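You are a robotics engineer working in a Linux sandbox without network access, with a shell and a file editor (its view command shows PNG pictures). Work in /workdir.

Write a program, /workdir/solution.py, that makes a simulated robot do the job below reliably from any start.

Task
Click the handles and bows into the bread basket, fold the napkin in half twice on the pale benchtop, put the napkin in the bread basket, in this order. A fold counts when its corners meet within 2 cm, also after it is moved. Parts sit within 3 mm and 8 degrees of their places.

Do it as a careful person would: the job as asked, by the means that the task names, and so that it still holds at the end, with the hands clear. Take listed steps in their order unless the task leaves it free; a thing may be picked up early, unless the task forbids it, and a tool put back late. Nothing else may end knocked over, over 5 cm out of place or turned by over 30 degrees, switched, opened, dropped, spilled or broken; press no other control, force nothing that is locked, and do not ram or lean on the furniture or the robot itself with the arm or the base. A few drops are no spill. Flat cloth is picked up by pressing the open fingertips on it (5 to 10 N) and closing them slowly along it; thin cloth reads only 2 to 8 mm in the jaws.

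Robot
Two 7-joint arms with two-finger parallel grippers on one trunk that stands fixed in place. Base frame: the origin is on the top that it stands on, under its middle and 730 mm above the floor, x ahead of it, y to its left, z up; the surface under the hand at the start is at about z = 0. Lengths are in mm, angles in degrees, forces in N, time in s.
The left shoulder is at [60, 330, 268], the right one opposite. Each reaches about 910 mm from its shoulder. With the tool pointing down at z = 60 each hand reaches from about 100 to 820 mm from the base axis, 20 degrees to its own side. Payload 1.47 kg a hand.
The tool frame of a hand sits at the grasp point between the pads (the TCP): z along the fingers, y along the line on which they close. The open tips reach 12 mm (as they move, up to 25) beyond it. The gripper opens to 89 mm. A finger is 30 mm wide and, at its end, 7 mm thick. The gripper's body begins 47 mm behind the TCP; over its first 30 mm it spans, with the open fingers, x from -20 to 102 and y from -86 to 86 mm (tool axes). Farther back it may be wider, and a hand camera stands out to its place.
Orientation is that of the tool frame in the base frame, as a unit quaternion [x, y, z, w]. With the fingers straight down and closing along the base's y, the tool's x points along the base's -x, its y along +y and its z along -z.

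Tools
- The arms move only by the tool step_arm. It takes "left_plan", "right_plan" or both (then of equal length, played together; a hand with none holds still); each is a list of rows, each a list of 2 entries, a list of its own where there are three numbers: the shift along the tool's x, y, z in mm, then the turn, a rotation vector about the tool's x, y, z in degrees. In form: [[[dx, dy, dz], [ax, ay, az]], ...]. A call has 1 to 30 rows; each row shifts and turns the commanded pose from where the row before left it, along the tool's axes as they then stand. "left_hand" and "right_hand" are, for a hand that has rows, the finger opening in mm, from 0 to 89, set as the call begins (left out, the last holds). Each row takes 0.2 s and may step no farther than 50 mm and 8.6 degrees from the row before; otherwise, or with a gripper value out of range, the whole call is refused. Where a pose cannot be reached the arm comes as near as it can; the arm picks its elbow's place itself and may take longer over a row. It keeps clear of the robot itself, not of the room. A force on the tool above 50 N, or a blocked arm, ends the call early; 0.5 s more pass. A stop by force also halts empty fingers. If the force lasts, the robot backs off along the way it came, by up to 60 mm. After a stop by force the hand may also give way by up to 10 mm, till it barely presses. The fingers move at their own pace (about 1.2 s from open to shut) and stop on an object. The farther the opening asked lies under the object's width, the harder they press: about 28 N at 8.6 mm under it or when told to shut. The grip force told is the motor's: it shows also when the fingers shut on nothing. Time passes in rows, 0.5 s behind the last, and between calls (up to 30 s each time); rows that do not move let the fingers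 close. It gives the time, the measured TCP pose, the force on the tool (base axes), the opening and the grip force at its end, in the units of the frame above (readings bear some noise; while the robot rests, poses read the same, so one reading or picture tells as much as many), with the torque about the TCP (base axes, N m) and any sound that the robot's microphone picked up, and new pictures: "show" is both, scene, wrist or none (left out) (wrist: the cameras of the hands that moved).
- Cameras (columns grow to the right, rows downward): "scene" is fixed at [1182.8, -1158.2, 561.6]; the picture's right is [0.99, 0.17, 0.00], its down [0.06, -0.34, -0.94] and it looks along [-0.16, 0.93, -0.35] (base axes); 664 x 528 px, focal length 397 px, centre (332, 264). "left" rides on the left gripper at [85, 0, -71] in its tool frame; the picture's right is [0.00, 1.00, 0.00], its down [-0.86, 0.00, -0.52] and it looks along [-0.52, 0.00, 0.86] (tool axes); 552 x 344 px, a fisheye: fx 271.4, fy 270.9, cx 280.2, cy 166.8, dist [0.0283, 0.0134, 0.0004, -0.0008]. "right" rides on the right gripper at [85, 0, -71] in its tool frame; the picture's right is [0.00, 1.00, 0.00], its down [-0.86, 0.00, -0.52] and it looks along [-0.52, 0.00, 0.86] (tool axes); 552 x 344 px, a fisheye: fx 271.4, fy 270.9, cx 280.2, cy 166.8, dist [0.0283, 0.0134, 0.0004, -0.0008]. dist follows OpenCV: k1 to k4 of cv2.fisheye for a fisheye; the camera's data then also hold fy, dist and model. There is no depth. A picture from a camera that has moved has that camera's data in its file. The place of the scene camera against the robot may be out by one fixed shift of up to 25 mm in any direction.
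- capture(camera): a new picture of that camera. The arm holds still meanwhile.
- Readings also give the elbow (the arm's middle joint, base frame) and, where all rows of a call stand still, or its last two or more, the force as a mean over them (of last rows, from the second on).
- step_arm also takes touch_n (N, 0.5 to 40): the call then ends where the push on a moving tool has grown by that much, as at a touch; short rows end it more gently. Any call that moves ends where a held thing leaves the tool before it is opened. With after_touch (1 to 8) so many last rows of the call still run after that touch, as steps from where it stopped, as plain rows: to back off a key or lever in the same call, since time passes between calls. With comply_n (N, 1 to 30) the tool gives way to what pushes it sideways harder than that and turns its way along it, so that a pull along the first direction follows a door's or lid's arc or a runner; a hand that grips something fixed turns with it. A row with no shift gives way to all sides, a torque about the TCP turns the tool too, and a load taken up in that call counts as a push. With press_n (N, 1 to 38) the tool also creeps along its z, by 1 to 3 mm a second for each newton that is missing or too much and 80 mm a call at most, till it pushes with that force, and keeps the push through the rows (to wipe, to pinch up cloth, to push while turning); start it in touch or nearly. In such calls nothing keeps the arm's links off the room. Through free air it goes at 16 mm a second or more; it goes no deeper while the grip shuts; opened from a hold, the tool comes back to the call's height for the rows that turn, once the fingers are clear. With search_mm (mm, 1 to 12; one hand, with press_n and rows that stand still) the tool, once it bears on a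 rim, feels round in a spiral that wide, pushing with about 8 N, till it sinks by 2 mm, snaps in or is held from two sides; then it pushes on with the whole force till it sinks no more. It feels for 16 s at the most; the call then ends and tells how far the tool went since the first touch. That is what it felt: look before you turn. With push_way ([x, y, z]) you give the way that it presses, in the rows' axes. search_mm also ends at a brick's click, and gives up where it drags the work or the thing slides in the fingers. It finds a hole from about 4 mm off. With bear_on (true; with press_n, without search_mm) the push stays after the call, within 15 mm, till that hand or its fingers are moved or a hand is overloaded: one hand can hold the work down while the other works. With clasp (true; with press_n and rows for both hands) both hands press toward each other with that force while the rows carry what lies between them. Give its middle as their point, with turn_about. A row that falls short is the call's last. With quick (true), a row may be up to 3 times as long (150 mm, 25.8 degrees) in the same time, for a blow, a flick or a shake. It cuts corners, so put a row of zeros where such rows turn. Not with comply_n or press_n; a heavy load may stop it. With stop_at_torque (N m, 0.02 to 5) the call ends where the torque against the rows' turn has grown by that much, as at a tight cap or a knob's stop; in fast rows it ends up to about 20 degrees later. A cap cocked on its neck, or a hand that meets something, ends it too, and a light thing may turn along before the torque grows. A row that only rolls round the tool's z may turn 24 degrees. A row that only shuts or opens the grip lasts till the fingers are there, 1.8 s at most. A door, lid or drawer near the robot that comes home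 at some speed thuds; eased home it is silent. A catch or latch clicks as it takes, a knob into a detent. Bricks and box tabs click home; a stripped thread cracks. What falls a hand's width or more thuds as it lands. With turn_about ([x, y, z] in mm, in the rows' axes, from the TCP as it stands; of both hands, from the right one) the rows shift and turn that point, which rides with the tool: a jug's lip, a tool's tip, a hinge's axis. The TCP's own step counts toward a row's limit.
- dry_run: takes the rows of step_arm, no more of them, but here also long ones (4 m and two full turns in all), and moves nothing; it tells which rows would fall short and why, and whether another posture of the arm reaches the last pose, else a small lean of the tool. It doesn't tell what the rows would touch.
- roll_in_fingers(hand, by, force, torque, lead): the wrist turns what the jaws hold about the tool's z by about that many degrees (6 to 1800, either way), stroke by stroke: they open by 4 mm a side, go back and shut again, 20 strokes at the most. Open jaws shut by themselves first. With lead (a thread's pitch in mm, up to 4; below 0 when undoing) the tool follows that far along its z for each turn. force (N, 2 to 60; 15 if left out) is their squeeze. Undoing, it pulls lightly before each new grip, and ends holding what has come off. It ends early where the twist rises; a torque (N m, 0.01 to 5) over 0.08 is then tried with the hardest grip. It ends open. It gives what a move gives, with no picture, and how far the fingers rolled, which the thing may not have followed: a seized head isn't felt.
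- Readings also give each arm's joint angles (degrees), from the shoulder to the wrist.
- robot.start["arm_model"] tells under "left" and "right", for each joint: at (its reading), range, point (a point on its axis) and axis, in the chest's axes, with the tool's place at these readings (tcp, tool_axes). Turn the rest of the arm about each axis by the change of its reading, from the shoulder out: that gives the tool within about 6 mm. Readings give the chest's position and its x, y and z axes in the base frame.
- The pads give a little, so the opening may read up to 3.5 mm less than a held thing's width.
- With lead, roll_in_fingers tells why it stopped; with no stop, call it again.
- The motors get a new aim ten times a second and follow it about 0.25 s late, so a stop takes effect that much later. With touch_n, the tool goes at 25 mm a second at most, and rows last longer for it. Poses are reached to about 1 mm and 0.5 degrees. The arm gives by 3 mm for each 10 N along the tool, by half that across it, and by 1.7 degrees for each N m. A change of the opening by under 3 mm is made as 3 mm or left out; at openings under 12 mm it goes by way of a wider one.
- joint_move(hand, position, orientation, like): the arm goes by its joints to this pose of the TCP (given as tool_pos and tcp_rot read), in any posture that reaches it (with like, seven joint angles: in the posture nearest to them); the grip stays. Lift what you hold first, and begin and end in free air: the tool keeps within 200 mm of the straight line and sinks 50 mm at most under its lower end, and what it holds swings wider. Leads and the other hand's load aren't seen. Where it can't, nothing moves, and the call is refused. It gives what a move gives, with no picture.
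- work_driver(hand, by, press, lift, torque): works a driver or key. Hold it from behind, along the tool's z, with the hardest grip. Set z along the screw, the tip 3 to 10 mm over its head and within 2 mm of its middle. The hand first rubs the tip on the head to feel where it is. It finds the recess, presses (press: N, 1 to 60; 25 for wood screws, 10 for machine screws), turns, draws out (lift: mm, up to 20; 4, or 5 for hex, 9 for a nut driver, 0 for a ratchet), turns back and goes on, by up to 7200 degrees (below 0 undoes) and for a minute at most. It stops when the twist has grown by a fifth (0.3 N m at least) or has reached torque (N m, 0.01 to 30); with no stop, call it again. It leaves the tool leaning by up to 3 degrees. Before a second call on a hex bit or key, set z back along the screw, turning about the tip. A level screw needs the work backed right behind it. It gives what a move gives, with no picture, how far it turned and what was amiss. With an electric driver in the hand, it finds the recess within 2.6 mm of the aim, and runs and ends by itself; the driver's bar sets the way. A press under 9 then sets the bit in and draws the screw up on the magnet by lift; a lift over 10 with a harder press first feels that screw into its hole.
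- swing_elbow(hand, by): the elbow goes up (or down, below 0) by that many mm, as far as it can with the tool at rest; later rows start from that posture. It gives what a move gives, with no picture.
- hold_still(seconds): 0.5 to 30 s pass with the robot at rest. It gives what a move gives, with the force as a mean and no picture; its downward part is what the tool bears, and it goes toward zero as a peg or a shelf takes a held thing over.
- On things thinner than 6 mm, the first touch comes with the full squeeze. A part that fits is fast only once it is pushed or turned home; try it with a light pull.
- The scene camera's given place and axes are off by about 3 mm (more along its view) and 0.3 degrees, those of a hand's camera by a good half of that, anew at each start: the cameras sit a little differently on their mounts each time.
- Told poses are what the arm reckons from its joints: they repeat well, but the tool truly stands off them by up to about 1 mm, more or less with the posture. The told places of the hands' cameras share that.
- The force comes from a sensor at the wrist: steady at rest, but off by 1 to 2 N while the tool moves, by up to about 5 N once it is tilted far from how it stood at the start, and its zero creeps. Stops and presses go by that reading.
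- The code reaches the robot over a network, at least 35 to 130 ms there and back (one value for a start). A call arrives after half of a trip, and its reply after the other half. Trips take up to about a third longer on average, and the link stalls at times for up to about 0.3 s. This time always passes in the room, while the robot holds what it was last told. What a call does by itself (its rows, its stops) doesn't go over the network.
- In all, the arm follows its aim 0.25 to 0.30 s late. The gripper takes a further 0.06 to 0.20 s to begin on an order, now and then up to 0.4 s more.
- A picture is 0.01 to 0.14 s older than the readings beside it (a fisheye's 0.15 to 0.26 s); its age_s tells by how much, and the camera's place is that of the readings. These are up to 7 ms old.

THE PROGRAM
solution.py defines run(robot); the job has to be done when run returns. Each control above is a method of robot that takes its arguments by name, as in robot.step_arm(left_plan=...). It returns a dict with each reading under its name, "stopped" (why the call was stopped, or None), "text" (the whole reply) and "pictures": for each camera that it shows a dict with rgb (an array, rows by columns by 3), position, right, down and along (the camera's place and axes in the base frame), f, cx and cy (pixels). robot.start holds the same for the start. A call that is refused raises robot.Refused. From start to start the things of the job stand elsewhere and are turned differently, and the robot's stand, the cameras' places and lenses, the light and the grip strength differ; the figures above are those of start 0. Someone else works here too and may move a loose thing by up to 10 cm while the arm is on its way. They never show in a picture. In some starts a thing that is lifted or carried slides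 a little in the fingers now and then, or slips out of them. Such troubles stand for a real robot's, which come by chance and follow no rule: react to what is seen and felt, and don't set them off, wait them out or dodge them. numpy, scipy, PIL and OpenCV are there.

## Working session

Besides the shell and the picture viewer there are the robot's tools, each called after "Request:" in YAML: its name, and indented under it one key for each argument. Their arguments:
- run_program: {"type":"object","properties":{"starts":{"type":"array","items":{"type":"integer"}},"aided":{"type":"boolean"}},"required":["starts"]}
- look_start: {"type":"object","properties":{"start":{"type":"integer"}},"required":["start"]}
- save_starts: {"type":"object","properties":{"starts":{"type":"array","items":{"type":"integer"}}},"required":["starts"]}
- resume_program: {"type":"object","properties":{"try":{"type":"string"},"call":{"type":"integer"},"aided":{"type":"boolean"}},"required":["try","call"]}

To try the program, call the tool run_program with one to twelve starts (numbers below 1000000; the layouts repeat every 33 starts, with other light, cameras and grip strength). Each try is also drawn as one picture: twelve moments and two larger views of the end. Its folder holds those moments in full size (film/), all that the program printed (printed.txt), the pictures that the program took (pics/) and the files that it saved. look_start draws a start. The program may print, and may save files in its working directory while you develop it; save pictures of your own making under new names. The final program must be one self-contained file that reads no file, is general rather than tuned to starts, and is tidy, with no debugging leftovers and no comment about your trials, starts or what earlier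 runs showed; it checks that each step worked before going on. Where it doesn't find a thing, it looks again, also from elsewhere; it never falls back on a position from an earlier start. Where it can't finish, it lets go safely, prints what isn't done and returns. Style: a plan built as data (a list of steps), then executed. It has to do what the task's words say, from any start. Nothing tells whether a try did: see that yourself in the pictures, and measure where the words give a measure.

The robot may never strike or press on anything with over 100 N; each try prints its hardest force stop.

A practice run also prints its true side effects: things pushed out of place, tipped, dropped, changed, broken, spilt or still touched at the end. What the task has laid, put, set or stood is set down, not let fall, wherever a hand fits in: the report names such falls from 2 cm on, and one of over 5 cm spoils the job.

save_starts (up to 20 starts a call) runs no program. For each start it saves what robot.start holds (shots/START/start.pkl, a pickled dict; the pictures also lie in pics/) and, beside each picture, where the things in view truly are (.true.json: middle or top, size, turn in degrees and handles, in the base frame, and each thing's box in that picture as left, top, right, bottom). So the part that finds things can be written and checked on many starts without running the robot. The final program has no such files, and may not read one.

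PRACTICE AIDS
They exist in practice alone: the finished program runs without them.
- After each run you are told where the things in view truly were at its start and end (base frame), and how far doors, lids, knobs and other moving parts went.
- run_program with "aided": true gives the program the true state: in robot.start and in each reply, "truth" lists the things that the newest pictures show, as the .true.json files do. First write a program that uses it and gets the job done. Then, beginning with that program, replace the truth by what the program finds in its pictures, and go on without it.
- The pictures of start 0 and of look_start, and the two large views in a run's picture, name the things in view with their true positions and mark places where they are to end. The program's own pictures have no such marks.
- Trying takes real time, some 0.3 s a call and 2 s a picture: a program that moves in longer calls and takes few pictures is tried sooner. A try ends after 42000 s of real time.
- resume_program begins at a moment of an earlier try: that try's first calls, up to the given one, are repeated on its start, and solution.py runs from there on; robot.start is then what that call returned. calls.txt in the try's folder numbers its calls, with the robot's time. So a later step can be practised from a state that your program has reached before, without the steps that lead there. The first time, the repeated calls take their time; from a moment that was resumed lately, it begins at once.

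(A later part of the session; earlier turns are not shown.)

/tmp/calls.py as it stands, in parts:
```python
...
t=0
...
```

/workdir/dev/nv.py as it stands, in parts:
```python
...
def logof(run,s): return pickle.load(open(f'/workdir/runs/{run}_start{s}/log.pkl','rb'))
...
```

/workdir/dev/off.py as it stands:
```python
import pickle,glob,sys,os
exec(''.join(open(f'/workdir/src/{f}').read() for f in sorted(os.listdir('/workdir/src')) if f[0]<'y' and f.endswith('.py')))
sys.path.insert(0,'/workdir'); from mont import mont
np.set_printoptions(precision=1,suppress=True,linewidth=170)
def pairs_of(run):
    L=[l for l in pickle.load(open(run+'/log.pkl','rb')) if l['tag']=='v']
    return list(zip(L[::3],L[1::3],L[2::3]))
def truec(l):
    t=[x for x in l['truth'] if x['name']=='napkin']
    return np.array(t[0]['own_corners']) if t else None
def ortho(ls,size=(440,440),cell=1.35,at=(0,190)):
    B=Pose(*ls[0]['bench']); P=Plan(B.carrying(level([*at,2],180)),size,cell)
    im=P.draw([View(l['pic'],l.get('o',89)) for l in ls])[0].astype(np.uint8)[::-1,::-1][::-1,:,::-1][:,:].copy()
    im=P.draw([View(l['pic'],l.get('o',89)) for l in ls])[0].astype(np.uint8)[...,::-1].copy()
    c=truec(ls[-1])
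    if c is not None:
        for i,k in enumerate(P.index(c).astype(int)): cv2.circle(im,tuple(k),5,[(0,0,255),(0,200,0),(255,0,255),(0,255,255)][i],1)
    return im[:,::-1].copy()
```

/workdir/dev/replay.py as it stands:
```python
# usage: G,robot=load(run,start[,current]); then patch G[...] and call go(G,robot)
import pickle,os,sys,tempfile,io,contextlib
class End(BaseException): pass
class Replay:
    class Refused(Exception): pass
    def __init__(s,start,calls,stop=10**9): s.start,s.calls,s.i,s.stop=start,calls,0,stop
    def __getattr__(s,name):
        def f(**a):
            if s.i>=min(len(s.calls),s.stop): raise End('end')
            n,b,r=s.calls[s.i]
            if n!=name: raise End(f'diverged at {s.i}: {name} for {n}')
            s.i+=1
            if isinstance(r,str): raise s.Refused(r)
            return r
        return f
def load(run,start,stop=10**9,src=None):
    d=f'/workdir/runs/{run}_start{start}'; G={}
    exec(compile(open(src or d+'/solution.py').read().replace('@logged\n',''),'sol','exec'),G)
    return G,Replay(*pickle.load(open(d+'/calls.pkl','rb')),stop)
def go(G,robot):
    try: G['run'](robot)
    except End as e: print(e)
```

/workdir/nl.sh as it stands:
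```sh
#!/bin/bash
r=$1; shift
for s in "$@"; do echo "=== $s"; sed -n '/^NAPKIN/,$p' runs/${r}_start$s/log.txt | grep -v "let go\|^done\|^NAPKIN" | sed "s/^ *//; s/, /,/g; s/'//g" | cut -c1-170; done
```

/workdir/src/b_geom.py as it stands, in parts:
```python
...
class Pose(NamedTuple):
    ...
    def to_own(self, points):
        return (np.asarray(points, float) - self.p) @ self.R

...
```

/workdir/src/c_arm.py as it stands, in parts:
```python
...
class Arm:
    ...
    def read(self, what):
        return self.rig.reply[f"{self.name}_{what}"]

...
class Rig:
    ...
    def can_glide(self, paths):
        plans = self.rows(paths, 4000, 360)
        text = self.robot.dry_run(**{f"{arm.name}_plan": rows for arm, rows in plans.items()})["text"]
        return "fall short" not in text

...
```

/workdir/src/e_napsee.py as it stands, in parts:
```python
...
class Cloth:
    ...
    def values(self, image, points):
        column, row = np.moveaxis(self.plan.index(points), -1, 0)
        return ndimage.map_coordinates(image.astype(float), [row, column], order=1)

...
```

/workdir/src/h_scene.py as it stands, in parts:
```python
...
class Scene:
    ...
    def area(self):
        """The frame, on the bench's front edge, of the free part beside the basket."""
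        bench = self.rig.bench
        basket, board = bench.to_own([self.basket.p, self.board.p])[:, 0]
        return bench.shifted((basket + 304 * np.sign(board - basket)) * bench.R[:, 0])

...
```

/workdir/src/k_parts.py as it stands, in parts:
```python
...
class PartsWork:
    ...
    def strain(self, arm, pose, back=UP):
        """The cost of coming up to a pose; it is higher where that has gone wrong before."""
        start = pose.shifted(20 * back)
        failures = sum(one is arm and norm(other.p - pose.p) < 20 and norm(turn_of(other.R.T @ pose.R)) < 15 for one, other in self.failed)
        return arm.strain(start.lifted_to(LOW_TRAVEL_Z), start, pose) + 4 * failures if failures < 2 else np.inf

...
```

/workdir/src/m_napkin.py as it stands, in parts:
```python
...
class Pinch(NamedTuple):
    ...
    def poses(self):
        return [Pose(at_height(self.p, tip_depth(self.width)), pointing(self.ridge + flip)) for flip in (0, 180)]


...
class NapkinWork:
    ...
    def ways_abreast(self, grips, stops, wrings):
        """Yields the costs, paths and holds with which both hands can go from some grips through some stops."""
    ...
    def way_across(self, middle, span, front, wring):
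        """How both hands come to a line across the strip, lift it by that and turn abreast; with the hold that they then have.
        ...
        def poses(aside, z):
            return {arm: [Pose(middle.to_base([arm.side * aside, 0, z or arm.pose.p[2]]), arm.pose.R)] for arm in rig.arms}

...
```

```bash
cd /workdir && cat src/k_parts.py
```

```text
# ---------------------------------------------------------------- handling the handles and bows

MOST_LEAN = 63            # of the hand
MOST_SKEW = 3.5           # of a bow against the rim
SIDE_GRIP = Pose(np.array([0, 18, 12]), pointing(-90, 40))      # the hand, in the frame of a part that it takes up from its side
TIP_FACE = np.array([(x, y, tip_depth(0)) for x in range(-15, 16) for y in range(-7, 8)])      # of the shut fingers
SPOTS = np.mgrid[-14:14.1:0.5, -10:10.1:0.5].reshape(2, -1).T   # where holes may be, along and across the rim, against their seen place


def lying(kind, p, yaw, roll):
    """The pose of a part that lies on the bench."""
    R = turn([0, 0, yaw]) @ turn([roll, 0, 0])
    return Pose(at_height(p, 1.5 - (kind.shape @ R[2]).min()), R)


def both_ways(pose):
    """A part's pose and the one that looks the same."""
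    return [pose, turned(pose, [0, 0, 180])]


def sinkage(grip, pose):
    """How much too low the hand is at a pose to keep off the bench, open or shut on a part."""
    points = np.vstack([hand_points(grip.opening), hand_points(grip.width)])
    return (np.where(points[:, 2] > 0, 0.5, 10) - pose.to_base(points)[:, 2]).max()


def awkwardness(grip, pose, boxes, spare=1.2):
    """The cost of the hand's lean at a pose; endless where it has no room to spare, open or shut on a part."""
    lean = tilt(-pose.R[:, 2])
    if lean > MOST_LEAN or sinkage(grip, pose) > 0 or min(room(pose, opening, boxes) for opening in (grip.opening, grip.width)) < spare:
        return np.inf
    return (lean / 35) ** 2


def put_pose(grip, held, target, boxes, spare=1.2):
    """The cost and the pose with which a hand brings a part to a target, or as close above it as the bench lets it."""
    pose = target.carrying(held.inverse())
    drop = max(0, sinkage(grip, pose) + 0.1)
    pose = pose.shifted(drop * UP)
    return (drop / 5) ** 2 + awkwardness(grip, pose, boxes, spare) if drop < 14 else np.inf, pose


def grip_poses(grip, part):
    """The poses in which a hand can close on a part, with costs that rise as less of it lies squarely on the pads."""
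    frames = [(part.R @ R, cost) for R, cost in grip.turns]
    first = frames[0][0]
    line = first[:, 0]
    askew = [(at_height(line, 0), FIRM)] + [(turn([0, 0, angle]) @ line, FIRM + 2) for angle in (20, -20)]
    frames += [(bending(line, other) @ first, cost) for other, cost in askew if len(grip.turns) == 1 and unit(other) @ line < 0.99]
    tips = hand_points(grip.width)[:30]
    for (frame, more), flip, roll in itertools.product(frames, (0, 180), range(-grip.most_roll, grip.most_roll + 1, 10)):
        R = frame @ turn([0, 0, flip]) @ turn([roll, 0, 0]) @ pointing(90)
        across, _, along = (grip.face @ part.R.T @ R).T
        for aside, back in grip.holds if tilt(-R[:, 2]) < MOST_LEAN else ():
            share = np.mean((np.abs(across + aside) < 14) & (along < back - 1))
            pose = Pose(part.to_base(grip.point) - R @ [aside, 0, tip_depth(grip.width) - back], R)
            if share > 0.25 and part.to_own(pose.to_base(tips))[:, 2].max() < grip.under:
                yield more + 2 / share - 2 + (aside / 13) ** 4, pose


class PartsWork:
    """Takes the handles and bows to their seats and clicks them in."""

    def __init__(self, scene):
        self.scene, self.rig = scene, scene.rig
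        self.arm = self.kind = self.grip = None      # the hand that holds a part, and how
        self.held = None                             # the part's pose in its tool frame
        self.firm = False                            # whether that grip is meant for the seat
        self.laid = []                               # where a part was last let go
        self.failed = []                             # the arms and poses with which a move went wrong or was in vain
        self.misses = 0                              # of handles in the rack
        self.slants = []                             # of the present part against the fingers, each time that it was laid down again

    # ---- planning

    def strain(self, arm, pose, back=UP):
        """The cost of coming up to a pose; it is higher where that has gone wrong before."""
        start = pose.shifted(20 * back)
        failures = sum(one is arm and norm(other.p - pose.p) < 20 and norm(turn_of(other.R.T @ pose.R)) < 15 for one, other in self.failed)
        return arm.strain(start.lifted_to(LOW_TRAVEL_Z), start, pose) + 4 * failures if failures < 2 else np.inf

    def ways(self, grip, part, seat):
        """The costs of taking a part to its seat, or to some place on the bench; with the hand's poses on the way."""
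        seated = [(0, target, self.rig.boxes) for target in both_ways(self.scene.basket.carrying(seat.place))]
        laid = [(8 + cost, target, ()) for roll, cost in seat.kind.rests.items() for target in both_ways(lying(seat.kind, part.p, 0, roll))]
        best = {}
        for cost, pose in cheapest(grip_poses(grip, part)):
            held = pose.inverse().carrying(part)
            lean = awkwardness(grip, pose, self.rig.boxes) + sum(6 * (abs(slant - tilt(held.R[:, 2])) < 6) for slant in self.slants)
            for more, target, boxes in seated * int(cost < FIRM) + laid if np.isfinite(lean) else ():
                key = pose.R.tobytes(), target.R.tobytes(), bool(boxes)
                if tilt(-target.R @ held.R[2]) < MOST_LEAN and cost + lean + more < best.get(key, [np.inf])[0]:
                    putting, put = put_pose(grip, held, target, boxes)
                    option = cost + lean + more + putting, [pose, put] if boxes else [pose]
                    best[key] = min(best.get(key, option), option, key=lambda option: option[0])
        return best.values()

    def plan(self, part, seat):
        """The cost of the next move of a part, and how it is held, by which arm and at which poses."""
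        def with_arms(poses):
            return [(sum(map(self.strain, (arm, arm), poses, (-poses[0].R[:, 2], UP))), (arm, poses)) for arm in self.rig.arms]

        self.scene.mark(without=part)
        for more, grip in zip(itertools.count(0, 50), seat.kind.grips):
            for cost, (arm, poses) in best_first(self.ways(grip, part, seat), with_arms):
                return cost + more, grip, arm, poses
        return np.inf, None, None, None

    def put_pose(self, target):
        """The cost and the pose with which the hand brings the held part to a target."""
        rough = [put_pose(self.grip, self.held, pose, self.rig.boxes, spare=0.2) for pose in both_ways(target)]
        return next(best_first(rough, lambda pose: [(self.strain(self.arm, pose), pose)]), (np.inf, None))

    def seat_pose(self, seat):
        return self.put_pose(self.scene.basket.carrying(seat.place).shifted(2 * UP))[1] if self.firm else None

    def free_spots(self, *arms):
        """A few free places on the bench, well in from its edge, that suit some arms."""
        own = np.array([(u, depth, 0) for u in range(-520, 521, 40) for depth in range(120, 380, 40)])
        spots = self.rig.bench.to_base(own)
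        free = np.min([box.distance(spots) for box in self.rig.boxes], 0)
        costs = sum((apart(spots, arm.base) / 100 - 4.7) ** 2 for arm in arms)
        costs += sum(np.maximum(0, 380 - apart(spots, arm.base)) / 30 for arm in self.rig.arms) ** 2
        costs += (np.maximum(0, 130 - free) / 30) ** 2 + (np.maximum(0, 220 - own[:, 1]) / 50) ** 2
        chosen = []
        for spot in spots[np.argsort(costs + 1000 * (free < 55))]:
            if len(chosen) < 4 and all(apart(spot, other) > 90 for other in chosen):
                chosen.append(spot)
        return chosen

    def stages(self, seat):
        """Yields places, with the hand's poses, at which to lay the held part so that it can best go on to its seat."""
        kind, goals = seat.kind, both_ways(self.scene.basket.carrying(seat.place))
        taker = min(self.rig.arms, key=lambda arm: min(self.strain(arm, goal.carrying(SIDE_GRIP)) for goal in goals))

        def with_rests(place):
            return [(more + cost, (place[0], pose)) for roll, more in kind.rests.items()
                    for cost, pose in [self.put_pose(lying(kind, *place, roll))]]

        places = itertools.product(self.free_spots(self.arm, taker), range(0, 360, 30))
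        rough = [(min(30, self.strain(taker, pose) + awkwardness(BY_LOOPS, pose, self.rig.boxes)), place)
                 for place in places for pose in [lying(kind, *place, 90).carrying(SIDE_GRIP).shifted(12 * UP)]]
        return (option for _, option in best_first(rough, with_rests))

    # ---- moves

    def approach(self, arm, pose, back, beyond=0, **options):
        """Comes up to a pose against the way of back, feeling its way; gives how far short it stopped."""
        rig = self.rig
        start = pose.shifted(20 * back)
        if not rig.try_travel(arm, start, pose):
            self.failed += [(arm, pose)] * 2
            raise Setback(f"the {arm.name} arm can't get there")
        rig.reach(arm, start.lifted_to(max(start.p[2] + 10, 115)), **options)
        if not rig.glide(arm, start, stride=5, touch_n=6):
            rig.reach(arm, start)
            rig.glide(arm, pose.shifted(-beyond * back), stride=3, touch_n=3)
        return (arm.pose.p - pose.p) @ back

    def take(self, parts, seat):
        """Takes up the part that is easiest to get at, and gives its pose."""
        rig, kind = self.rig, seat.kind
        plans = cheapest((*self.plan(part, seat), part) for part in parts)
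        if not plans:
            raise Setback(f"no hand gets at the {kind.name}" if parts else f"the {kind.name} is not where it was")
        _, grip, arm, (pose, *onward), part = plans[0]
        self.failed.append((arm, pose))
        if self.approach(arm, pose, -pose.R[:, 2], opening=grip.opening) > 4:
            raise Setback(f"the fingers met something on their way to the {kind.name}")
        rig.wait(arm, 1, opening=0)
        self.arm, self.kind, self.grip, self.held, self.firm = arm, kind, grip, arm.pose.inverse().carrying(part), bool(onward)
        if not self.holds():
            self.release()
            raise Setback(f"the fingers missed the {kind.name}")
        self.failed.pop()
        arm.hang = 50 * (kind is HANDLE)
        rig.glide(arm, arm.pose.shifted(20 * UP), stride=5)
        rig.rise(arm)
        return part

    def holds(self):
        return self.arm is not None and 0.7 * self.grip.width < self.arm.opening < self.grip.width + 5

    def check_held(self):
        if not self.holds():
            self.rig.losses.append(at_height(self.arm.pose.p, 0))
            raise Setback(f"the {self.kind.name} has slipped")

    def measure(self):
        """Looks whether a bow has slid in the fingers; what the camera can tell is the part across its line of sight."""
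        self.check_held()
        if self.grip is BY_LOOPS:
            tool, view = self.arm.pose, self.rig.see(self.arm)
            bow = tool.carrying(Pose(self.held.p * [1, 0, 1], self.held.R))
            sight = unit(bow.p - view.eye.p)
            shifts = np.array([0.7 * sight, tool.R[:, 1], 4 * np.cross(sight, tool.R[:, 1])])
            bow, match = fit_bow([BowSight(view, bow.p, self.arm.opening)], bow, shifts, (2, 2, 2), 300, trust=6)
            self.held = tool.inverse().carrying(bow)
            self.firm &= match > 170

    def release(self):
        arm, opening, rig = self.arm, self.grip.opening, self.rig
        for _ in range(3):
            rig.wait(arm, 2, opening=opening)
            if arm.opening > opening - 4:
                break
        self.arm, arm.hang = None, 0
        rig.glide(arm, arm.pose.shifted(-25 * arm.pose.R[:, 2]), stride=8)
        rig.rise(arm)

    def lay(self, stages=()):
        """Sets what the hand holds down at the first of some places that it gets to, or else anyhow.

        A handle that hangs on the shut fingers is brought down aslant, so that it comes to lie."""
        arm = self.arm
        anyhow = ((spot, arm.easiest(spot + (30 + arm.hang) * UP, heading(spot - arm.base))) for spot in self.free_spots(arm))
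        for place, pose in itertools.chain(itertools.islice(stages, 4), anyhow):
            with contextlib.suppress(Setback):
                self.approach(arm, pose, UP + 0.7 * at_height(pose.R[:, 1], 0) * (arm.opening <= 2), beyond=4 + arm.hang)
                break
        else:
            raise Setback(f"there is no place to set the {self.kind.name} down")
        self.laid = [place] if arm.opening > 2 else []
        self.rig.losses += [place] * (arm.opening <= 2)
        self.failed.append((arm, pose))
        self.release()

    def insert(self, seat):
        """Brings the held part over its seat as that stands now, and feels its pegs into the holes."""
        arm, pose = self.arm, self.seat_pose(seat)
        if pose is not None:
            self.scene.find_seat(seat, arm, heading(pose.R[:, 1]) - 90)
            self.measure()
            pose = self.seat_pose(seat)
        if pose is None:
            raise Setback(f"the {arm.name} hand can't bring the {seat.name} to its seat")
        self.failed.append((arm, pose))
        self.rig.snapped = False
        self.feel_in(pose, seat)
        self.failed.pop()

    def feel_in(self, pose, seat):
        """Dabs the pegs on the rim where the holes are likeliest, till they sink in. Close to its hole, a peg's point dips a little."""
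        rig, arm, axes = self.rig, self.arm, (self.scene.basket.R @ seat.place.R).T[:2]

        def dab(spot):
            rim = max(heights[-5:])
            hover = max(rim + 2.5, pose.p[2] + PEG_LENGTH)
            rig.glide(arm, arm.pose.lifted_to(hover), pose.shifted(spot @ axes).lifted_to(hover), stride=10)
            rig.glide(arm, arm.pose.lifted_to(rim - 7), stride=2, touch_n=4)
            self.check_held()
            if rim - arm.pose.p[2] < 5:
                heights.append(arm.pose.p[2])
            return axes @ (arm.pose.p - pose.p), max(0, rim - arm.pose.p[2])

        self.approach(arm, pose.shifted(6 * axes[0]), UP, beyond=6)      # beside the holes, to feel how high the rim is
        self.check_held()
        heights, borne = [arm.pose.p[2]], [0]                            # borne: how far across it the rim has been felt
        odds = (1 + norm(2 * SPOTS / seat.kind.doubt) ** 2) ** -2
        for _ in range(seat.kind.dabs if heights[0] > pose.p[2] - 4 else 0):
            spot = SPOTS[odds.argmax()]
            at, dip = dab(spot)
            off = norm(SPOTS - at)
            if rig.snapped or dip >= 5 and min(borne) - 1.5 < at[1] < max(borne) + 1.5:
                return
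            if dip < 5:
                odds *= 0.05 + np.exp(-(dip - 1.6 * np.maximum(0, 1.9 - off)) ** 2 / 0.7)
                odds *= 1 - 0.7 * (np.minimum(off, norm(SPOTS - spot)) < 0.7)
                borne += [at[1]] * int(dip < 0.7)
            elif dab(at + [5, 0])[1] < 3:
                odds *= 0.002 + np.exp(-off ** 2)
                borne.append(at[1])
            else:                                                        # past the rim's edge
                odds *= 0.002 + (np.sign(at[1]) * (at[1] - SPOTS[:, 1]) > 7)
        self.firm = False
        raise Setback(f"the {seat.name} does not go into its holes")

    def press(self, arm, *pushes):
        """Pushes down till something clicks, giving way sideways so that it can't jam, and eases off again."""
        rig, down, height = self.rig, (-UP @ arm.pose.R).tolist(), arm.pose.p[2]
        for push in pushes:
            if not rig.snapped and arm.pose.p[2] > height - 10:
                rig.wait(arm, 10, press_n=push, comply_n=2, push_way=down)
        rig.wait(arm, 5, press_n=2, comply_n=1, push_way=down)

    def straighten(self, bow):
        """Shuts the fingers on the sides of a bow that stands in its hole, which turns it into line; tells whether a hand could."""
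        self.scene.mark(without=bow)
        options = cheapest((awkwardness(BY_SIDES, pose, self.rig.boxes) + self.strain(arm, pose), arm, pose)
                           for cost, pose in grip_poses(BY_SIDES, bow) if cost < FIRM for arm in self.rig.arms)
        for _, arm, pose in options[:1]:
            if self.approach(arm, pose, -pose.R[:, 2], opening=BY_SIDES.opening) < 4:
                self.rig.wait(arm, 3, opening=BY_SIDES.width - 4)
            self.arm, self.grip = arm, BY_SIDES
            self.release()
        return bool(options)

    def line_up(self, seat):
        """Makes sure that a bow stands straight in its hole, for once clicked it can't be turned; else it counts as loose."""
        scene = self.scene
        for allowed in (2, MOST_SKEW, MOST_SKEW):
            scene.find_basket()
            part = scene.basket.carrying(seat.place)
            skew = min((abs(wrap(heading(bow.R[:, 0]) - heading(part.R[:, 0]), 180)) for bow in scene.look_at_bows(part.p, 200)
                        if norm(bow.p - part.p) < 6 and tilt(bow.R[:, 2]) < 25), default=90)
            if skew < allowed or skew > 35 or not self.straighten(part):
                break
        if skew >= MOST_SKEW:
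            scene.filled.remove(seat)
            self.laid = [part.p]
            raise Setback(f"the {seat.name} does not stand in line")

    def press_home(self, seat):
        """Presses on a part that stands loosely in its seat, with the shut fingertips."""
        scene, rig = self.scene, self.rig
        if seat.kind is TWINE_BOW:
            self.line_up(seat)
        else:
            scene.find_basket()
        part = scene.basket.carrying(seat.place)
        scene.mark(without=part)
        top, yaw = part.p + seat.kind.shape[:, 2].max() * UP, heading(part.R[:, 0])
        options = []
        for arm, quarter in itertools.product(rig.arms, range(4)):
            R = arm.easiest(top + 25 * UP, yaw + 90 * quarter).R
            pose = Pose(top - np.average(TIP_FACE @ R.T, 0, np.exp(-2 * TIP_FACE @ R[2])), R)      # its lowest part goes on top
            options.append((self.strain(arm, pose) + tilt(-R[:, 2]) / 3 + np.where(room(pose, 0, rig.boxes) < 3, np.inf, 0), arm, pose))
        for _, arm, pose in cheapest(options)[:1]:
            short = self.approach(arm, pose, UP, beyond=6, opening=0)
            if -4 < short < 15:
                self.press(arm, 22, 38, 38)
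            elif short < 0 and seat.kind is HANDLE:
                scene.filled.remove(seat)
                self.laid = [part.p]
            rig.rise(arm)

    # ---- steps

    def fetch_handle(self, seat):
        scene = self.scene
        if not self.laid:
            scene.find_racked(arms=[self.plan(scene.board.carrying((scene.racked or RACK)[0]), seat)[2] or self.rig.arms[0]])
        if scene.racked and not self.laid:
            try:
                self.take([scene.board.carrying(scene.racked[0])], seat)
            except Setback:
                self.misses += 1
                if self.misses % 3 == 0:      # what hides its holes is no standing handle
                    scene.rack = [place for place in scene.rack if place is not scene.racked[0]]
                raise
            scene.racked.pop(0)
        else:
            places, racked, self.laid = self.laid + self.rig.losses[:3], scene.racked, []
            scene.racked = list(scene.rack)      # unless it is found elsewhere
            handle = scene.find_fallen_handle(*places)
            scene.racked = racked
            handle = self.take(both_ways(handle), seat)
            self.firm &= lies_flat(handle)      # only then is it seen well enough
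            self.rig.losses.clear()

    def fetch_bow(self, seat):
        scene = self.scene
        if not self.laid:
            scene.find_bows(*self.rig.losses[:3])
            self.laid = [min(scene.bows, key=lambda bow: self.plan(bow, seat)[0]).p]
        near = [bow for bow in scene.look_at_bows(self.laid.pop(), 200) if any(bow is loose for loose in scene.bows)]
        bow = self.take(near, seat)
        scene.bows = [other for other in scene.bows if other is not bow]

    def set_in(self, seat):
        """A part is set down and taken anew till it is held in a grip in which it can go into its seat."""
        for _ in range(4):
            if not self.holds():
                (self.fetch_handle if seat.kind is HANDLE else self.fetch_bow)(seat)
                self.scene.mark()
                self.measure()
            if self.seat_pose(seat) is not None:
                break
            self.slants.append(tilt(self.held.R[:, 2]))
            self.lay(self.stages(seat))
        else:
            raise Setback(f"no grip is found for the {seat.name}")
        self.insert(seat)
        self.slants = []
        if self.grip is BY_TOP:
            pose = self.arm.pose.shifted(-4 * UP)
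            self.press(self.arm, 25)
            if not self.rig.snapped:      # it may have slid in the fingers instead of sinking in
                self.feel_in(pose, seat)
        self.release()
        self.scene.filled.append(seat)

    def click_in(self, seat):
        if seat not in self.scene.filled:
            self.set_in(seat)
        if not self.rig.snapped:
            self.press_home(seat)
        self.scene.mark()

    def check_clicked(self, seat):
        if not self.rig.snapped:
            raise Setback(f"the {seat.name} has not clicked")

    def let_go(self):
        """Sets down whatever is between the fingers, and takes the hands up."""
        if self.arm is not None and (self.arm.opening > 2 or self.kind is HANDLE):      # a handle may hang on a finger
            self.lay()
        self.arm = None
        for arm in self.rig.arms:
            arm.hang = 0
            self.rig.rise(arm)

    def recover(self):
        """Goes on with a part that is still held well; else frees the hand and notes where the part went."""
        if self.holds():
            self.rig.rise(self.arm)
        else:
            self.let_go()
```

```bash
cd /workdir && cat /tmp/calls.py; python3 /tmp/calls.py 121 136 148 215; python3 - <<'EOF'
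exec(open('/workdir/dev/nv.py').read())
L=logof('121',136)
for i,l in enumerate(L):
    if 140<l['t']<260: print(i,round(l['t']),l['arm'],l['tag'],[(np.round(t['centre']).tolist(),t['tilt']) for t in l['truth'] if t['name']=='rope handle'])
EOF
```

```text
exec(open('/workdir/dev/off.py').read())
run,s,t0,t1=sys.argv[1],sys.argv[2],float(sys.argv[3]),float(sys.argv[4])
st,C=pickle.load(open(f'/workdir/runs/{run}_start{s}/calls.pkl','rb')); B=Pose(*[l for l in pickle.load(open(f'/workdir/runs/{run}_start{s}/log.pkl','rb')) if l['bench']][3]['bench'])
t=0
for i,(n,a,r) in enumerate(C):
    if isinstance(r,dict) and 't' in r: t=r['t']
    if t0<=t<=t1 and n not in('capture','dry_run'):
        if isinstance(r,str): print(i,n,'REFUSED',r[:100]); continue
        hs=[h for h in('left','right') if h+'_plan' in a or a.get('hand')==h]
        o=f'{i} {t:.1f} {n} '+str({k:v for k,v in a.items() if k in('touch_n','press_n','left_hand','right_hand')})
        for h in hs:
            R=Rotation.from_quat(r[h+'_tcp_rot']).as_matrix()
            o+=f" {h[0]}{B.to_own(r[h+'_tool_pos']).round(1).tolist()} lean{tilt(-R[:,2]):.0f} yaw{wrap(heading(R[:,1])-heading(B.R[:,0])):.1f} F{np.round(r[h+'_ft_force']).astype(int).tolist()} o{r[h+'_opening']}"
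            if len(sys.argv)>5: o+=f" q{np.round(r[h+'_joint angles']).astype(int).tolist()}"
        print(o.replace(', ',',').replace("'",''),(r['stopped'] or '')[:70])
89 148.6 step_arm {} r[-441.8,163.3,240.2] lean0 yaw1.6 F[0,0,0] o8.7 
90 151.3 joint_move {} r[-87.5,220.1,242.4] lean9 yaw136.0 F[0,0,0] o8.7 
91 154.0 joint_move {} r[297.8,219.1,239.7] lean18 yaw-90.1 F[0,0,0] o8.7 
92 155.1 step_arm {right_hand: 0.0} r[296.4,218.8,236.8] lean18 yaw-89.8 F[0,0,0] o8.7 
94 156.6 step_arm {right_hand: 0.0} r[198.5,218.7,235.4] lean18 yaw-90.2 F[0,0,0] o8.7 
95 157.6 step_arm {} r[196.8,218.7,236.5] lean18 yaw-90.1 F[0,0,0] o8.7 
97 159.6 joint_move {} r[147.0,190.1,239.7] lean18 yaw-59.6 F[0,0,0] o8.7 
98 161.0 step_arm {right_hand: 0.0} r[147.7,191.0,162.5] lean18 yaw-60.1 F[0,0,0] o8.7 
100 162.6 joint_move {} r[197.3,225.2,240.0] lean0 yaw0.1 F[0,0,0] o9.2 
102 163.4 step_arm {} r[197.6,225.2,223.8] lean0 yaw0.1 F[0,0,0] o0.0 stopped in row 1 (right hand): the held thing left the tool; the comma
103 167.7 joint_move {} r[-512.3,308.5,240.0] lean28 yaw-58.3 F[0,0,0] o0.0 
105 169.4 step_arm {} r[-512.6,307.5,115.0] lean28 yaw-58.8 F[0,0,0] o0.0 
106 171.1 step_arm {touch_n: 6} r[-512.5,307.4,100.1] lean28 yaw-58.8 F[0,0,0] o0.0 
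107 172.1 step_arm {} r[-512.5,308.9,100.1] lean28 yaw-58.8 F[0,0,0] o0.0 
108 177.0 step_arm {touch_n: 3} r[-530.5,337.3,53.7] lean28 yaw-58.3 F[0,0,0] o0.0 stopped in row 22 (right hand): the force on the tool changed by as mu
109 178.6 step_arm {right_hand: 34.0} r[-530.6,337.3,53.9] lean28 yaw-58.3 F[0,0,1] o34.0 
110 180.2 step_arm {} r[-540.3,331.0,76.3] lean28 yaw-58.3 F[0,0,0] o34.0 
111 181.9 step_arm {} r[-540.4,331.2,189.6] lean28 yaw-58.3 F[0,0,0] o34.0 
112 188.6 joint_move {} r[-280.2,136.6,190.1] lean18 yaw59.9 F[0,0,0] o34.0 
113 189.6 step_arm {right_hand: 0.0} r[-280.9,136.8,176.0] lean18 yaw60.0 F[0,0,0] o0.0 
115 193.9 joint_move {} r[259.3,193.1,216.0] lean18 yaw150.0 F[0,0,0] o0.0 
116 195.7 step_arm {right_hand: 0.0} r[260.4,193.5,216.0] lean18 yaw150.0 F[0,0,0] o0.0 
118 197.6 step_arm {right_hand: 0.0} r[139.6,264.4,216.0] lean18 yaw149.9 F[0,1,0] o0.0 
120 199.3 step_arm {right_hand: 0.0} r[194.3,358.7,217.0] lean18 yaw149.9 F[0,0,0] o0.0 
122 201.0 step_arm {right_hand: 0.0} r[315.4,289.0,215.1] lean18 yaw150.0 F[0,1,0] o0.0 
124 209.5 joint_move {} r[-531.9,231.5,224.3] lean3 yaw119.8 F[0,1,0] o0.0 
125 211.3 step_arm {right_hand: 0.0} r[-532.2,233.4,224.2] lean3 yaw119.8 F[0,1,0] o0.0 
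127 213.0 step_arm {right_hand: 0.0} r[-602.4,353.3,223.9] lean3 yaw120.1 F[0,0,0] o0.0 
129 214.7 step_arm {right_hand: 0.0} r[-506.4,409.1,223.3] lean3 yaw120.2 F[0,0,0] o0.0 
17 155 right measure [([355.0, 180.0, 205.0], 18), ([354.0, 306.0, 68.0], 0)]
18 158 right measure [([354.0, 80.0, 205.0], 18), ([354.0, 306.0, 68.0], 0)]
19 161 right measure [([377.0, 30.0, 130.0], 18), ([354.0, 306.0, 68.0], 0)]
20 190 right approach [([447.0, -1355.0, -723.0], 93), ([354.0, 306.0, 68.0], 0)]
21 196 right fallen_handle_near [([447.0, -1355.0, -723.0], 93), ([354.0, 306.0, 68.0], 0)]
22 198 right fallen_handle_near [([447.0, -1355.0, -723.0], 93), ([354.0, 306.0, 68.0], 0)]
23 199 right fallen_handle_near [([447.0, -1355.0, -723.0], 93), ([354.0, 306.0, 68.0], 0)]
24 201 right fallen_handle_near [([447.0, -1355.0, -723.0], 93), ([354.0, 306.0, 68.0], 0)]
25 211 right fallen_handle_near [([447.0, -1355.0, -723.0], 93), ([354.0, 306.0, 68.0], 0)]
26 213 right fallen_handle_near [([447.0, -1355.0, -723.0], 93), ([354.0, 306.0, 68.0], 0)]
27 215 right fallen_handle_near [([447.0, -1355.0, -723.0], 93), ([354.0, 306.0, 68.0], 0)]
28 217 right fallen_handle_near [([447.0, -1355.0, -723.0], 93), ([354.0, 306.0, 68.0], 0)]
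29 225 right fallen_handle_near [([447.0, -1355.0, -723.0], 93), ([354.0, 306.0, 68.0], 0)]
30 228 right fallen_handle_near [([447.0, -1355.0, -723.0], 93), ([354.0, 306.0, 68.0], 0)]
31 230 right fallen_handle_near [([447.0, -1355.0, -723.0], 93), ([354.0, 306.0, 68.0], 0)]
32 232 right fallen_handle_near [([447.0, -1355.0, -723.0], 93), ([354.0, 306.0, 68.0], 0)]
33 241 right fallen_handle_near [([447.0, -1355.0, -723.0], 93), ([354.0, 306.0, 68.0], 0)]
34 242 right fallen_handle_near [([447.0, -1355.0, -723.0], 93), ([354.0, 306.0, 68.0], 0)]
35 245 right fallen_handle_near [([447.0, -1355.0, -723.0], 93), ([354.0, 306.0, 68.0], 0)]
36 247 right fallen_handle_near [([447.0, -1355.0, -723.0], 93), ([354.0, 306.0, 68.0], 0)]
37 258 right fallen_handle_near [([447.0, -1355.0, -723.0], 93), ([354.0, 306.0, 68.0], 0)]
38 260 right fallen_handle_near [([447.0, -1355.0, -723.0], 93), ([354.0, 306.0, 68.0], 0)]
```

```bash
cd /workdir && ./nl.sh 121 112 | head -40; python3 /tmp/calls.py 121 136 1355 1460
```

```text
=== 112
NAP t910 n107 [[-77,208,1],[-73,279,1],[70,481,1],[-77,371,1]] d[71,310,163,247,92,184] area 0.28 rect [108,301]
seen [(c2:2,0.99),(c3:5,0.93),(c0:1,0.9)] None
pinch 32 [(l,c0:29,[-55,227],1.9)]
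== draw_out
NAP t940 n110 [[120,33,17],[79,93,1],[59,343,1],[30,162,1]] d[74,317,157,251,84,184] area 0.22 rect [90,267]
seen [(c2:2,0.98),(c3:3,0.94)] None
pinch 32 [(r,c3:26,[44,185],2.9)]
pair span 154 [90,90] [1.9,2.9]
taut 154>156 [1.9,1.9]
hung span 151 [1.9,1.9] t974
== hang_on
NAP t986 n113 [[63,265,2],[83,179,1],[-57,48,1],[-67,276,7]] d[88,248,131,192,179,228] area 0.55 rect [282,235]
seen [(c2:1,0.98),(c1:65,0.93)] None
pinch 32 [(l,c2:29,[-43,73],1.9)]
pair span 217 [-270,180] [1.9,1.9]
taut 217>232 [1.9,1.9]
hung span 230 [1.9,1.9] t1017
== hang_on
NAP t1028 n116 [[-160,60,2],[142,64,1],[109,271,35],[-89,316,1]] d[303,344,266,213,342,206] area 0.83 rect [310,260]
== put_down
NAP t1052 n122 [[-160,60,2],[142,64,1],[136,289,7],[-89,318,1]] d[303,375,268,225,343,228] area 0.89 rect [312,292]
seen [(c1:3,0.98),(c2:35,0.94)] None
pinch 32 [(l,c1:27,[127,86],1.9)]
pinch 32 [(r,c0:27,[-140,78],1.9)]
pair span 267 [0,0] [1.9,1.9]
taut 267>271 [1.9,1.9]
hung span 268 [1.9,1.9] t1101
== hang_by_pair
NAP t1114 n125 [[-154,288,39],[139,270,2],[154,25,1],[-153,29,1]] d[296,407,262,245,378,307] area 0.90 rect [312,277]
== put_down
NAP t1131 n128 [[-154,272,17],[136,270,2],[155,26,1],[-153,29,1]] d[290,396,244,245,376,308] area 0.92 rect [314,285]
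seen [(c2:3,0.98),(c3:1,0.96),(c0:31,0.94)] (311,True,True)
pinch 32 [(r,c3:54,[-140,82],1.9)]
pinch 32 [(l,c2:55,[132,76],1.9)]
pair span 272 [0,0] [1.9,1.9]
taut 272>284 [1.9,1.9]
hung span 281 [1.9,1.9] t1189
== hang_by_hem
NAP t1216 n136 [[-151,31,12],[152,31,1],[156,242,2],[-152,235,2]] d[303,373,205,211,366,308] area 0.88 rect [316,262]
844 1357.2 step_arm {left_hand: 34.0,right_hand: 34.0} l[9.6,32.1,26.8] lean0 yaw180.0 F[0,0,0] o33.6 r[8.5,168.4,27.1] lean1 yaw-0.2 F[0,1,1] o33.6 
845 1358.6 step_arm {} l[13.7,35.3,54.7] lean1 yaw180.0 F[0,0,0] o33.6 r[6.8,171.2,64.1] lean1 yaw-0.2 F[0,1,1] o33.6 
846 1360.6 step_arm {left_hand: 0.0,right_hand: 0.0} l[101.5,98.8,44.0] lean1 yaw180.0 F[0,0,0] o0.0 r[-82.8,98.3,44.9] lean1 yaw-0.2 F[0,1,1] o0.0 
847 1362.5 step_arm {touch_n: 4} l[101.2,98.5,26.0] lean1 yaw180.0 F[0,0,1] o0.0 r[-82.7,98.2,26.2] lean1 yaw-0.2 F[0,1,2] o0.0 stopped in row 6 (right hand): the force on the tool changed by as muc
848 1363.9 step_arm {press_n: 4} l[100.8,98.1,25.8] lean1 yaw180.0 F[-1,0,4] o0.0 r[-82.7,98.3,26.0] lean1 yaw-0.2 F[-1,0,5] o0.0 
849 1365.9 step_arm {press_n: 4} l[151.7,98.6,26.0] lean1 yaw179.9 F[0,-3,5] o0.0 r[-132.6,99.3,26.7] lean1 yaw-0.2 F[-1,3,4] o0.0 
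850 1367.5 step_arm {} l[155.3,99.2,147.1] lean1 yaw180.0 F[0,0,0] o0.0 r[-135.9,98.7,148.5] lean1 yaw-0.2 F[0,0,1] o0.0 
851 1372.0 joint_move {} r[-758.8,311.9,279.9] lean0 yaw109.9 F[0,0,1] o0.0 
852 1373.2 joint_move {} l[92.4,120.7,236.5] lean18 yaw150.1 F[0,0,0] o0.0 
853 1374.2 step_arm {left_hand: 0.0} l[92.5,119.7,236.2] lean18 yaw150.0 F[0,0,0] o0.0 
855 1376.0 step_arm {left_hand: 0.0} l[-12.2,179.6,235.5] lean18 yaw150.0 F[-1,0,0] o0.0 
857 1377.9 joint_move {} l[18.5,83.5,235.7] lean18 yaw150.0 F[0,0,0] o0.0 
858 1378.9 step_arm {left_hand: 0.0} l[18.1,85.2,236.8] lean18 yaw150.0 F[-1,0,0] o0.0 
859 1380.0 step_arm {} l[17.8,83.7,236.1] lean18 yaw150.0 F[-1,0,0] o0.0 
861 1381.8 step_arm {left_hand: 0.0} l[-86.1,143.6,237.1] lean18 yaw150.1 F[-1,0,0] o0.0 
863 1386.9 joint_move {} l[1025.3,359.1,280.2] lean0 yaw-105.3 F[0,0,0] o0.0 
864 1389.5 joint_move {} r[-88.8,16.8,190.3] lean0 yaw178.0 F[0,0,1] o0.0 
866 1390.8 step_arm {} r[-89.5,17.1,149.8] lean0 yaw177.9 F[0,1,1] o0.0 
867 1395.4 joint_move {} l[117.4,184.1,149.7] lean0 yaw-2.2 F[0,0,0] o0.0 
869 1399.0 joint_move {} l[1026.7,361.3,279.7] lean0 yaw-105.0 F[0,0,1] o0.0 
870 1400.0 joint_move {} r[-89.5,16.8,190.5] lean0 yaw177.9 F[0,0,1] o0.0 
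872 1401.3 step_arm {} r[-89.2,17.0,149.6] lean0 yaw177.9 F[0,1,1] o0.0 
873 1404.8 joint_move {} l[117.0,184.4,150.1] lean0 yaw-2.1 F[0,0,0] o0.0 
875 1408.5 joint_move {} l[1026.8,360.4,280.0] lean0 yaw-104.8 F[0,0,0] o0.0 
876 1409.4 joint_move {} r[-89.3,16.4,190.1] lean0 yaw177.9 F[-1,0,0] o0.0 
878 1410.7 step_arm {} r[-89.0,17.7,150.2] lean0 yaw177.9 F[0,1,1] o0.0 
879 1414.6 joint_move {} l[116.8,184.0,150.2] lean0 yaw-2.4 F[0,0,0] o0.0 
881 1418.4 joint_move {} l[1027.4,361.2,280.1] lean0 yaw-105.0 F[-1,0,1] o0.0 
882 1419.3 joint_move {} r[-89.3,16.8,190.5] lean0 yaw177.9 F[-1,1,1] o0.0 
884 1420.6 step_arm {} r[-89.5,17.2,148.9] lean0 yaw177.9 F[0,1,1] o0.0 
885 1424.1 joint_move {} l[117.4,184.0,150.3] lean0 yaw-2.1 F[0,0,0] o0.0 
887 1426.6 joint_move {} r[-758.9,312.6,280.2] lean0 yaw110.1 F[-1,0,0] o0.0 
888 1430.7 joint_move {} l[110.7,8.8,190.2] lean0 yaw178.0 F[0,0,0] o0.0 
890 1432.0 step_arm {} l[111.2,10.9,149.1] lean0 yaw178.0 F[0,0,0] o0.0 
891 1433.0 step_arm {} l[109.7,9.2,151.0] lean0 yaw177.5 F[0,0,0] o0.0 
892 1437.0 joint_move {} r[-82.5,191.3,149.8] lean0 yaw-2.0 F[0,1,1] o0.0 
894 1439.6 step_arm {left_hand: 40.0,right_hand: 40.0} l[12.1,32.6,43.4] lean1 yaw178.2 F[0,0,0] o40.0 r[16.2,167.3,45.3] lean0 yaw-2.1 F[0,0,1] o40.0 
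895 1440.6 step_arm {left_hand: 46.0,right_hand: 46.0} l[12.1,32.9,44.6] lean1 yaw178.3 F[0,0,0] o46.0 r[16.2,167.2,45.4] lean0 yaw-2.1 F[0,1,1] o46.0 
896 1442.6 step_arm {touch_n: 4} l[11.0,32.4,25.6] lean0 yaw177.8 F[0,0,1] o46.0 r[15.8,168.0,25.6] lean0 yaw-2.2 F[0,0,1] o46.0 stopped in row 6 (left hand): the force on the tool changed by as much
897 1444.0 step_arm {press_n: 12} l[9.2,30.4,24.9] lean0 yaw177.8 F[-2,1,12] o46.7 r[17.3,166.0,25.0] lean1 yaw-2.2 F[-1,0,11] o46.5 
898 1445.0 step_arm {left_hand: 42.0,right_hand: 42.0,press_n: 12} l[9.7,29.9,25.9] lean0 yaw177.9 F[-1,2,12] o41.2 r[17.7,165.2,25.6] lean0 yaw-2.2 F[-2,0,12] o40.0 
899 1446.0 step_arm {left_hand: 38.0,right_hand: 38.0,press_n: 12} l[9.5,29.7,26.4] lean1 yaw177.9 F[1,1,12] o36.8 r[17.7,165.0,25.8] lean0 yaw-2.2 F[-1,0,13] o38.0 
900 1447.2 step_arm {left_hand: 34.0,right_hand: 34.0,press_n: 12} l[8.7,29.6,26.3] lean1 yaw177.9 F[-1,1,12] o33.6 r[17.7,164.7,26.4] lean1 yaw-2.2 F[0,1,11] o32.4 
901 1448.5 step_arm {left_hand: 30.0,right_hand: 30.0,press_n: 12} l[9.8,29.6,26.6] lean1 yaw177.9 F[1,0,11] o28.1 r[17.6,164.5,26.5] lean1 yaw-2.2 F[-1,0,12] o29.2 
902 1449.5 step_arm {left_hand: 25.0,right_hand: 25.0,press_n: 12} l[9.2,29.8,26.9] lean1 yaw177.9 F[0,1,13] o23.7 r[17.3,164.9,26.8] lean1 yaw-2.2 F[0,0,12] o23.9 
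903 1450.5 step_arm {left_hand: 20.0,right_hand: 20.0,press_n: 12} l[9.2,30.0,26.9] lean1 yaw178.0 F[0,0,12] o19.1 r[17.1,164.9,26.6] lean1 yaw-2.2 F[-1,0,12] o18.4 
904 1452.3 step_arm {left_hand: 14.0,right_hand: 14.0,press_n: 12} l[9.1,30.2,26.9] lean1 yaw177.9 F[0,-1,11] o14.0 r[16.8,164.8,26.6] lean1 yaw-2.2 F[-1,0,12] o12.9 
905 1458.0 step_arm {left_hand: 0.0,right_hand: 0.0,press_n: 12} l[7.1,30.8,26.9] lean1 yaw177.8 F[-1,-2,12] o5.3 r[17.6,165.0,26.3] lean1 yaw-2.3 F[1,0,11] o2.3 
906 1459.5 step_arm {} l[15.9,35.1,27.3] lean1 yaw177.8 F[-1,0,1] o2.8 r[14.8,170.6,31.3] lean1 yaw-2.3 F[0,1,1] o2.3 
```

```bash
cd /workdir && cat > /tmp/dry.py <<'EOF'
exec(open('/workdir/dev/off.py').read())
run,s,t0,t1=sys.argv[1],sys.argv[2],float(sys.argv[3]),float(sys.argv[4])
st,C=pickle.load(open(f'/workdir/runs/{run}_start{s}/calls.pkl','rb'))
t=0;k=0
for i,(n,a,r) in enumerate(C):
    if isinstance(r,dict) and 't' in r: t=r['t']; last=r
    if t0<=t<=t1 and n=='dry_run' and (isinstance(r,str) or 'fall short' in r['text']):
        k+=1
        if k<=int(sys.argv[5]): print(i,t,{h:len(v) for h,v in a.items()},[np.round(last[h+'_joint angles']).astype(int).tolist() for h in('left','right')],(r if isinstance(r,str) else r['text'])[:int(sys.argv[6])].replace('\n',' | '))
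print('n',k)
EOF
python3 /tmp/dry.py 121 136 1355 1460 2 900; python3 /tmp/dry.py 121 112 1216 2400 2 900; python3 /tmp/dry.py 121 158 1200 1500 2 700
```

```text
868 1395.4 {'right_plan': 11, 'left_plan': 11} [[41, 6, 5, 124, -1, 51, -136], [12, 12, 1, 115, 0, 53, 15]] left hand would fall short: row 2 (row 2: the arm would meet the other arm; short by 23.0 mm and 0.0 degrees; another posture of the arm reaches the last pose)
874 1404.8 {'right_plan': 11, 'left_plan': 11} [[40, 6, 7, 123, -1, 51, -135], [12, 12, 1, 115, 0, 53, 16]] left hand would fall short: row 2 (row 2: the arm would meet the other arm; short by 23.0 mm and 0.0 degrees; another posture of the arm reaches the last pose)
n 4
n 0
n 0
```

```bash
cd /workdir && ./nl.sh 121 112 | sed -n 40,60p; cat > /tmp/r112.py <<'EOF'
exec(open('/workdir/dev/replay.py').read())
import numpy as np
G,R=load('121',112)
old=G['NapkinWork'].take_pair
def tp(N,choices,stops,wrings=(0,)):
    if stops is G['FOLDING']:
        B=N.rig.bench; print('AREA',B.to_own(N.scene.area.p),B.to_own(N.scene.basket.p),file=sys.stderr)
        for _,pinches in choices:
            for arm,p in pinches.items():
                print(arm.name,B.to_own(p.p).round(),[(round(G['room'](q,32,N.rig.boxes),1),arm.strain(q)) for q in p.poses()],file=sys.stderr)
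            grips={arm:pinches[arm].poses() for arm in N.rig.arms}
            for c,paths,hold in N.ways_abreast(grips,stops,wrings): print(c,list(hold.facings.values()),[a.strain(*paths[a]) for a in paths],file=sys.stderr)
        raise End('x')
    return old(N,choices,stops,wrings)
G['NapkinWork'].take_pair=tp
with contextlib.redirect_stdout(io.StringIO()): go(G,R)
EOF
time python3 /tmp/r112.py
```

```text
NAP t1216 n136 [[-151,31,12],[152,31,1],[156,242,2],[-152,235,2]] d[303,373,205,211,366,308] area 0.88 rect [316,262]
seen [(c2:47,0.97),(c1:1,0.97),(c3:50,0.96),(c0:5,0.95)] (303,True,True)
setback (fold the napkin in half): the two hands do not get at the napkin
== put_down
NAP t1236 n139 [[-151,31,12],[152,31,1],[156,242,2],[-152,235,2]] d[303,373,205,211,366,308] area 0.88 rect [316,263]
seen [(c2:50,0.97),(c1:3,0.97),(c3:51,0.95),(c0:3,0.94)] (304,False,True)
pinch 32 [(r,c0:51,[-135,79],1.9)]
pinch 32 [(l,c1:52,[146,83],1.9)]
pair span 281 [0,0] [1.9,1.9]
taut 281>292 [1.9,1.9]
hung span 290 [1.9,1.9] t1293
== hang_by_hem
NAP t1318 n147 [[-157,237,10],[146,235,2],[155,32,1],[-151,26,1]] d[303,374,211,203,363,306] area 0.88 rect [317,263]
seen [(c2:4,0.98),(c3:1,0.98),(c0:45,0.96),(c1:47,0.92)] (310,True,True)
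setback (fold the napkin in half): the two hands do not get at the napkin
== put_down
NAP t1336 n150 [[-157,237,10],[146,235,2],[155,32,1],[-151,26,1]] d[303,374,211,203,363,306] area 0.91 rect [331,275]
seen [(c2:3,0.97),(c3:0,0.97),(c1:48,0.93),(c0:44,0.92)] (308,True,True)
pinch 32 [(r,c3:54,[-140,80],1.9)]
pinch 32 [(l,c2:55,[133,82],1.9)]
pair span 274 [0,0] [1.9,1.9]AREA [0.3 0.  0. ] [304.3 223.5   0. ]
left [133. 186.   0.] [(np.float64(25.2), np.float64(0.4545968137375621)), (np.float64(-0.9), np.float64(2.954989486521503))]
right [-133.  181.    0.] [(np.float64(-0.0), np.float64(0.1074749888915186)), (np.float64(-0.0), np.float64(0.676085555208177))]

real	1m18.237s
user	1m18.314s
sys	0m0.252s
```

```bash
cd /workdir && cat > /tmp/r158.py <<'EOF'
exec(open('/workdir/dev/replay.py').read())
import numpy as np
s=int(sys.argv[1]); G,R=load('121',s)
old=G['NapkinWork'].stand_across
def sa(N,middle,span):
    B=N.rig.bench; rig=N.rig; out=[]
    for front in rig.arms:
        for w in (0,30,45,60,75,90):
            paths,_=N.way_across(middle,span,front,w); out.append('%s%d:%.0f/%.0f/%.0f'%(front.name[0],w,*[a.strain(*paths[a]) for a in rig.arms],rig.strain(paths)))
    print(s,'t',rig.reply['t'],B.to_own(middle.p).round(),round(G['wrap'](G['heading'](middle.R[:,0])-N.scene.yaw)),round(span),' '.join(out),file=sys.stderr)
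    try: return old(N,middle,span)
    except G['Setback']: print('   FAILED',file=sys.stderr); raise
G['NapkinWork'].stand_across=sa
with contextlib.redirect_stdout(io.StringIO()): go(G,R)
EOF
(python3 /tmp/r158.py 158 > /tmp/o158 2>&1 &  python3 /tmp/r158.py 163 > /tmp/o163 2>&1; wait); cat /tmp/o158 /tmp/o163
```

```text
158 t 1358.8 [  2. 100.   0.] 0 137 l0:3/3/6 l30:3/3/6 l45:3/3/6 l60:3/3/6 l75:3/3/6 l90:3/3/6 r0:5/0/inf r30:2/0/inf r45:2/0/inf r60:1/0/inf r75:1/0/inf r90:0/0/inf
158 t 1417.7 [-6. 98.  0.] -4 133 l0:3/inf/inf l30:3/inf/inf l45:3/inf/inf l60:3/inf/inf l75:3/inf/inf l90:3/inf/inf r0:5/0/inf r30:2/0/inf r45:2/0/inf r60:1/0/inf r75:1/0/inf r90:0/0/inf
   FAILED
158 t 1658.3 [  1. 101.   0.] 0 135 l0:3/3/6 l30:3/3/6 l45:3/3/6 l60:3/3/6 l75:3/3/6 l90:3/3/7 r0:5/0/inf r30:2/0/inf r45:2/0/inf r60:1/0/inf r75:1/0/inf r90:0/0/inf
158 t 1700.0 [-14. 101.   0.] -6 133 l0:3/inf/inf l30:3/inf/inf l45:3/inf/inf l60:3/inf/inf l75:3/inf/inf l90:3/inf/inf r0:5/0/inf r30:2/0/inf r45:2/0/inf r60:1/0/inf r75:1/0/inf r90:0/0/inf
   FAILED
Traceback (most recent call last):
  File "/tmp/r158.py", line 14, in <module>
    with contextlib.redirect_stdout(io.StringIO()): go(G,R)
                                                    ~~^^^^^
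  File "<string>", line 21, in go
  File "sol", line 2649, in run
  File "sol", line 2330, in execute
  File "sol", line 2211, in check_strip
  File "sol", line 2203, in check_shape
  File "sol", line 2558, in g
  File "sol", line 1757, in look
  File "sol", line 541, in look
  File "sol", line 405, in reach
  File "sol", line 401, in glide
  File "sol", line 398, in glide_all
  File "sol", line 392, in play
  File "sol", line 2512, in _ref
  File "sol", line 2506, in _lim
TimeoutError: limit
163 t 967.7 [ 10. 101.   0.] 0 136 l0:3/3/6 l30:3/3/6 l45:3/3/6 l60:3/3/6 l75:3/3/6 l90:3/3/6 r0:5/0/inf r30:2/0/inf r45:2/0/inf r60:1/0/inf r75:1/0/inf r90:0/0/inf
163 t 1265.8 [ 12. 103.   0.] -2 136 l0:3/inf/inf l30:3/inf/inf l45:3/inf/inf l60:3/inf/inf l75:3/inf/inf l90:3/inf/inf r0:5/0/inf r30:2/0/inf r45:2/0/inf r60:1/0/inf r75:1/0/inf r90:0/0/inf
   FAILED
163 t 1421.0 [  8. 101.   0.] -1 134 l0:3/3/6 l30:3/3/6 l45:3/3/6 l60:3/3/6 l75:3/3/6 l90:3/3/7 r0:5/0/inf r30:2/0/inf r45:2/0/inf r60:1/0/inf r75:1/0/inf r90:0/0/inf
163 t 2054.6 [  8. 100.   0.] 3 132 l0:3/3/5 l30:3/3/6 l45:3/3/6 l60:3/3/6 l75:3/3/6 l90:3/3/7 r0:5/0/inf r30:2/0/inf r45:2/0/inf r60:1/0/inf r75:1/0/inf r90:0/0/inf
Traceback (most recent call last):
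  File "/tmp/r158.py", line 14, in <module>
    with contextlib.redirect_stdout(io.StringIO()): go(G,R)
                                                    ~~^^^^^
  File "<string>", line 21, in go
  File "sol", line 2649, in run
  File "sol", line 2329, in execute
  File "sol", line 2165, in fold_again
  File "sol", line 2090, in fold
  File "sol", line 2585, in lay
  File "sol", line 2558, in g
  File "sol", line 1819, in let_go
  File "sol", line 398, in glide_all
  File "sol", line 392, in play
  File "sol", line 2512, in _ref
  File "sol", line 2506, in _lim
TimeoutError: limit
```

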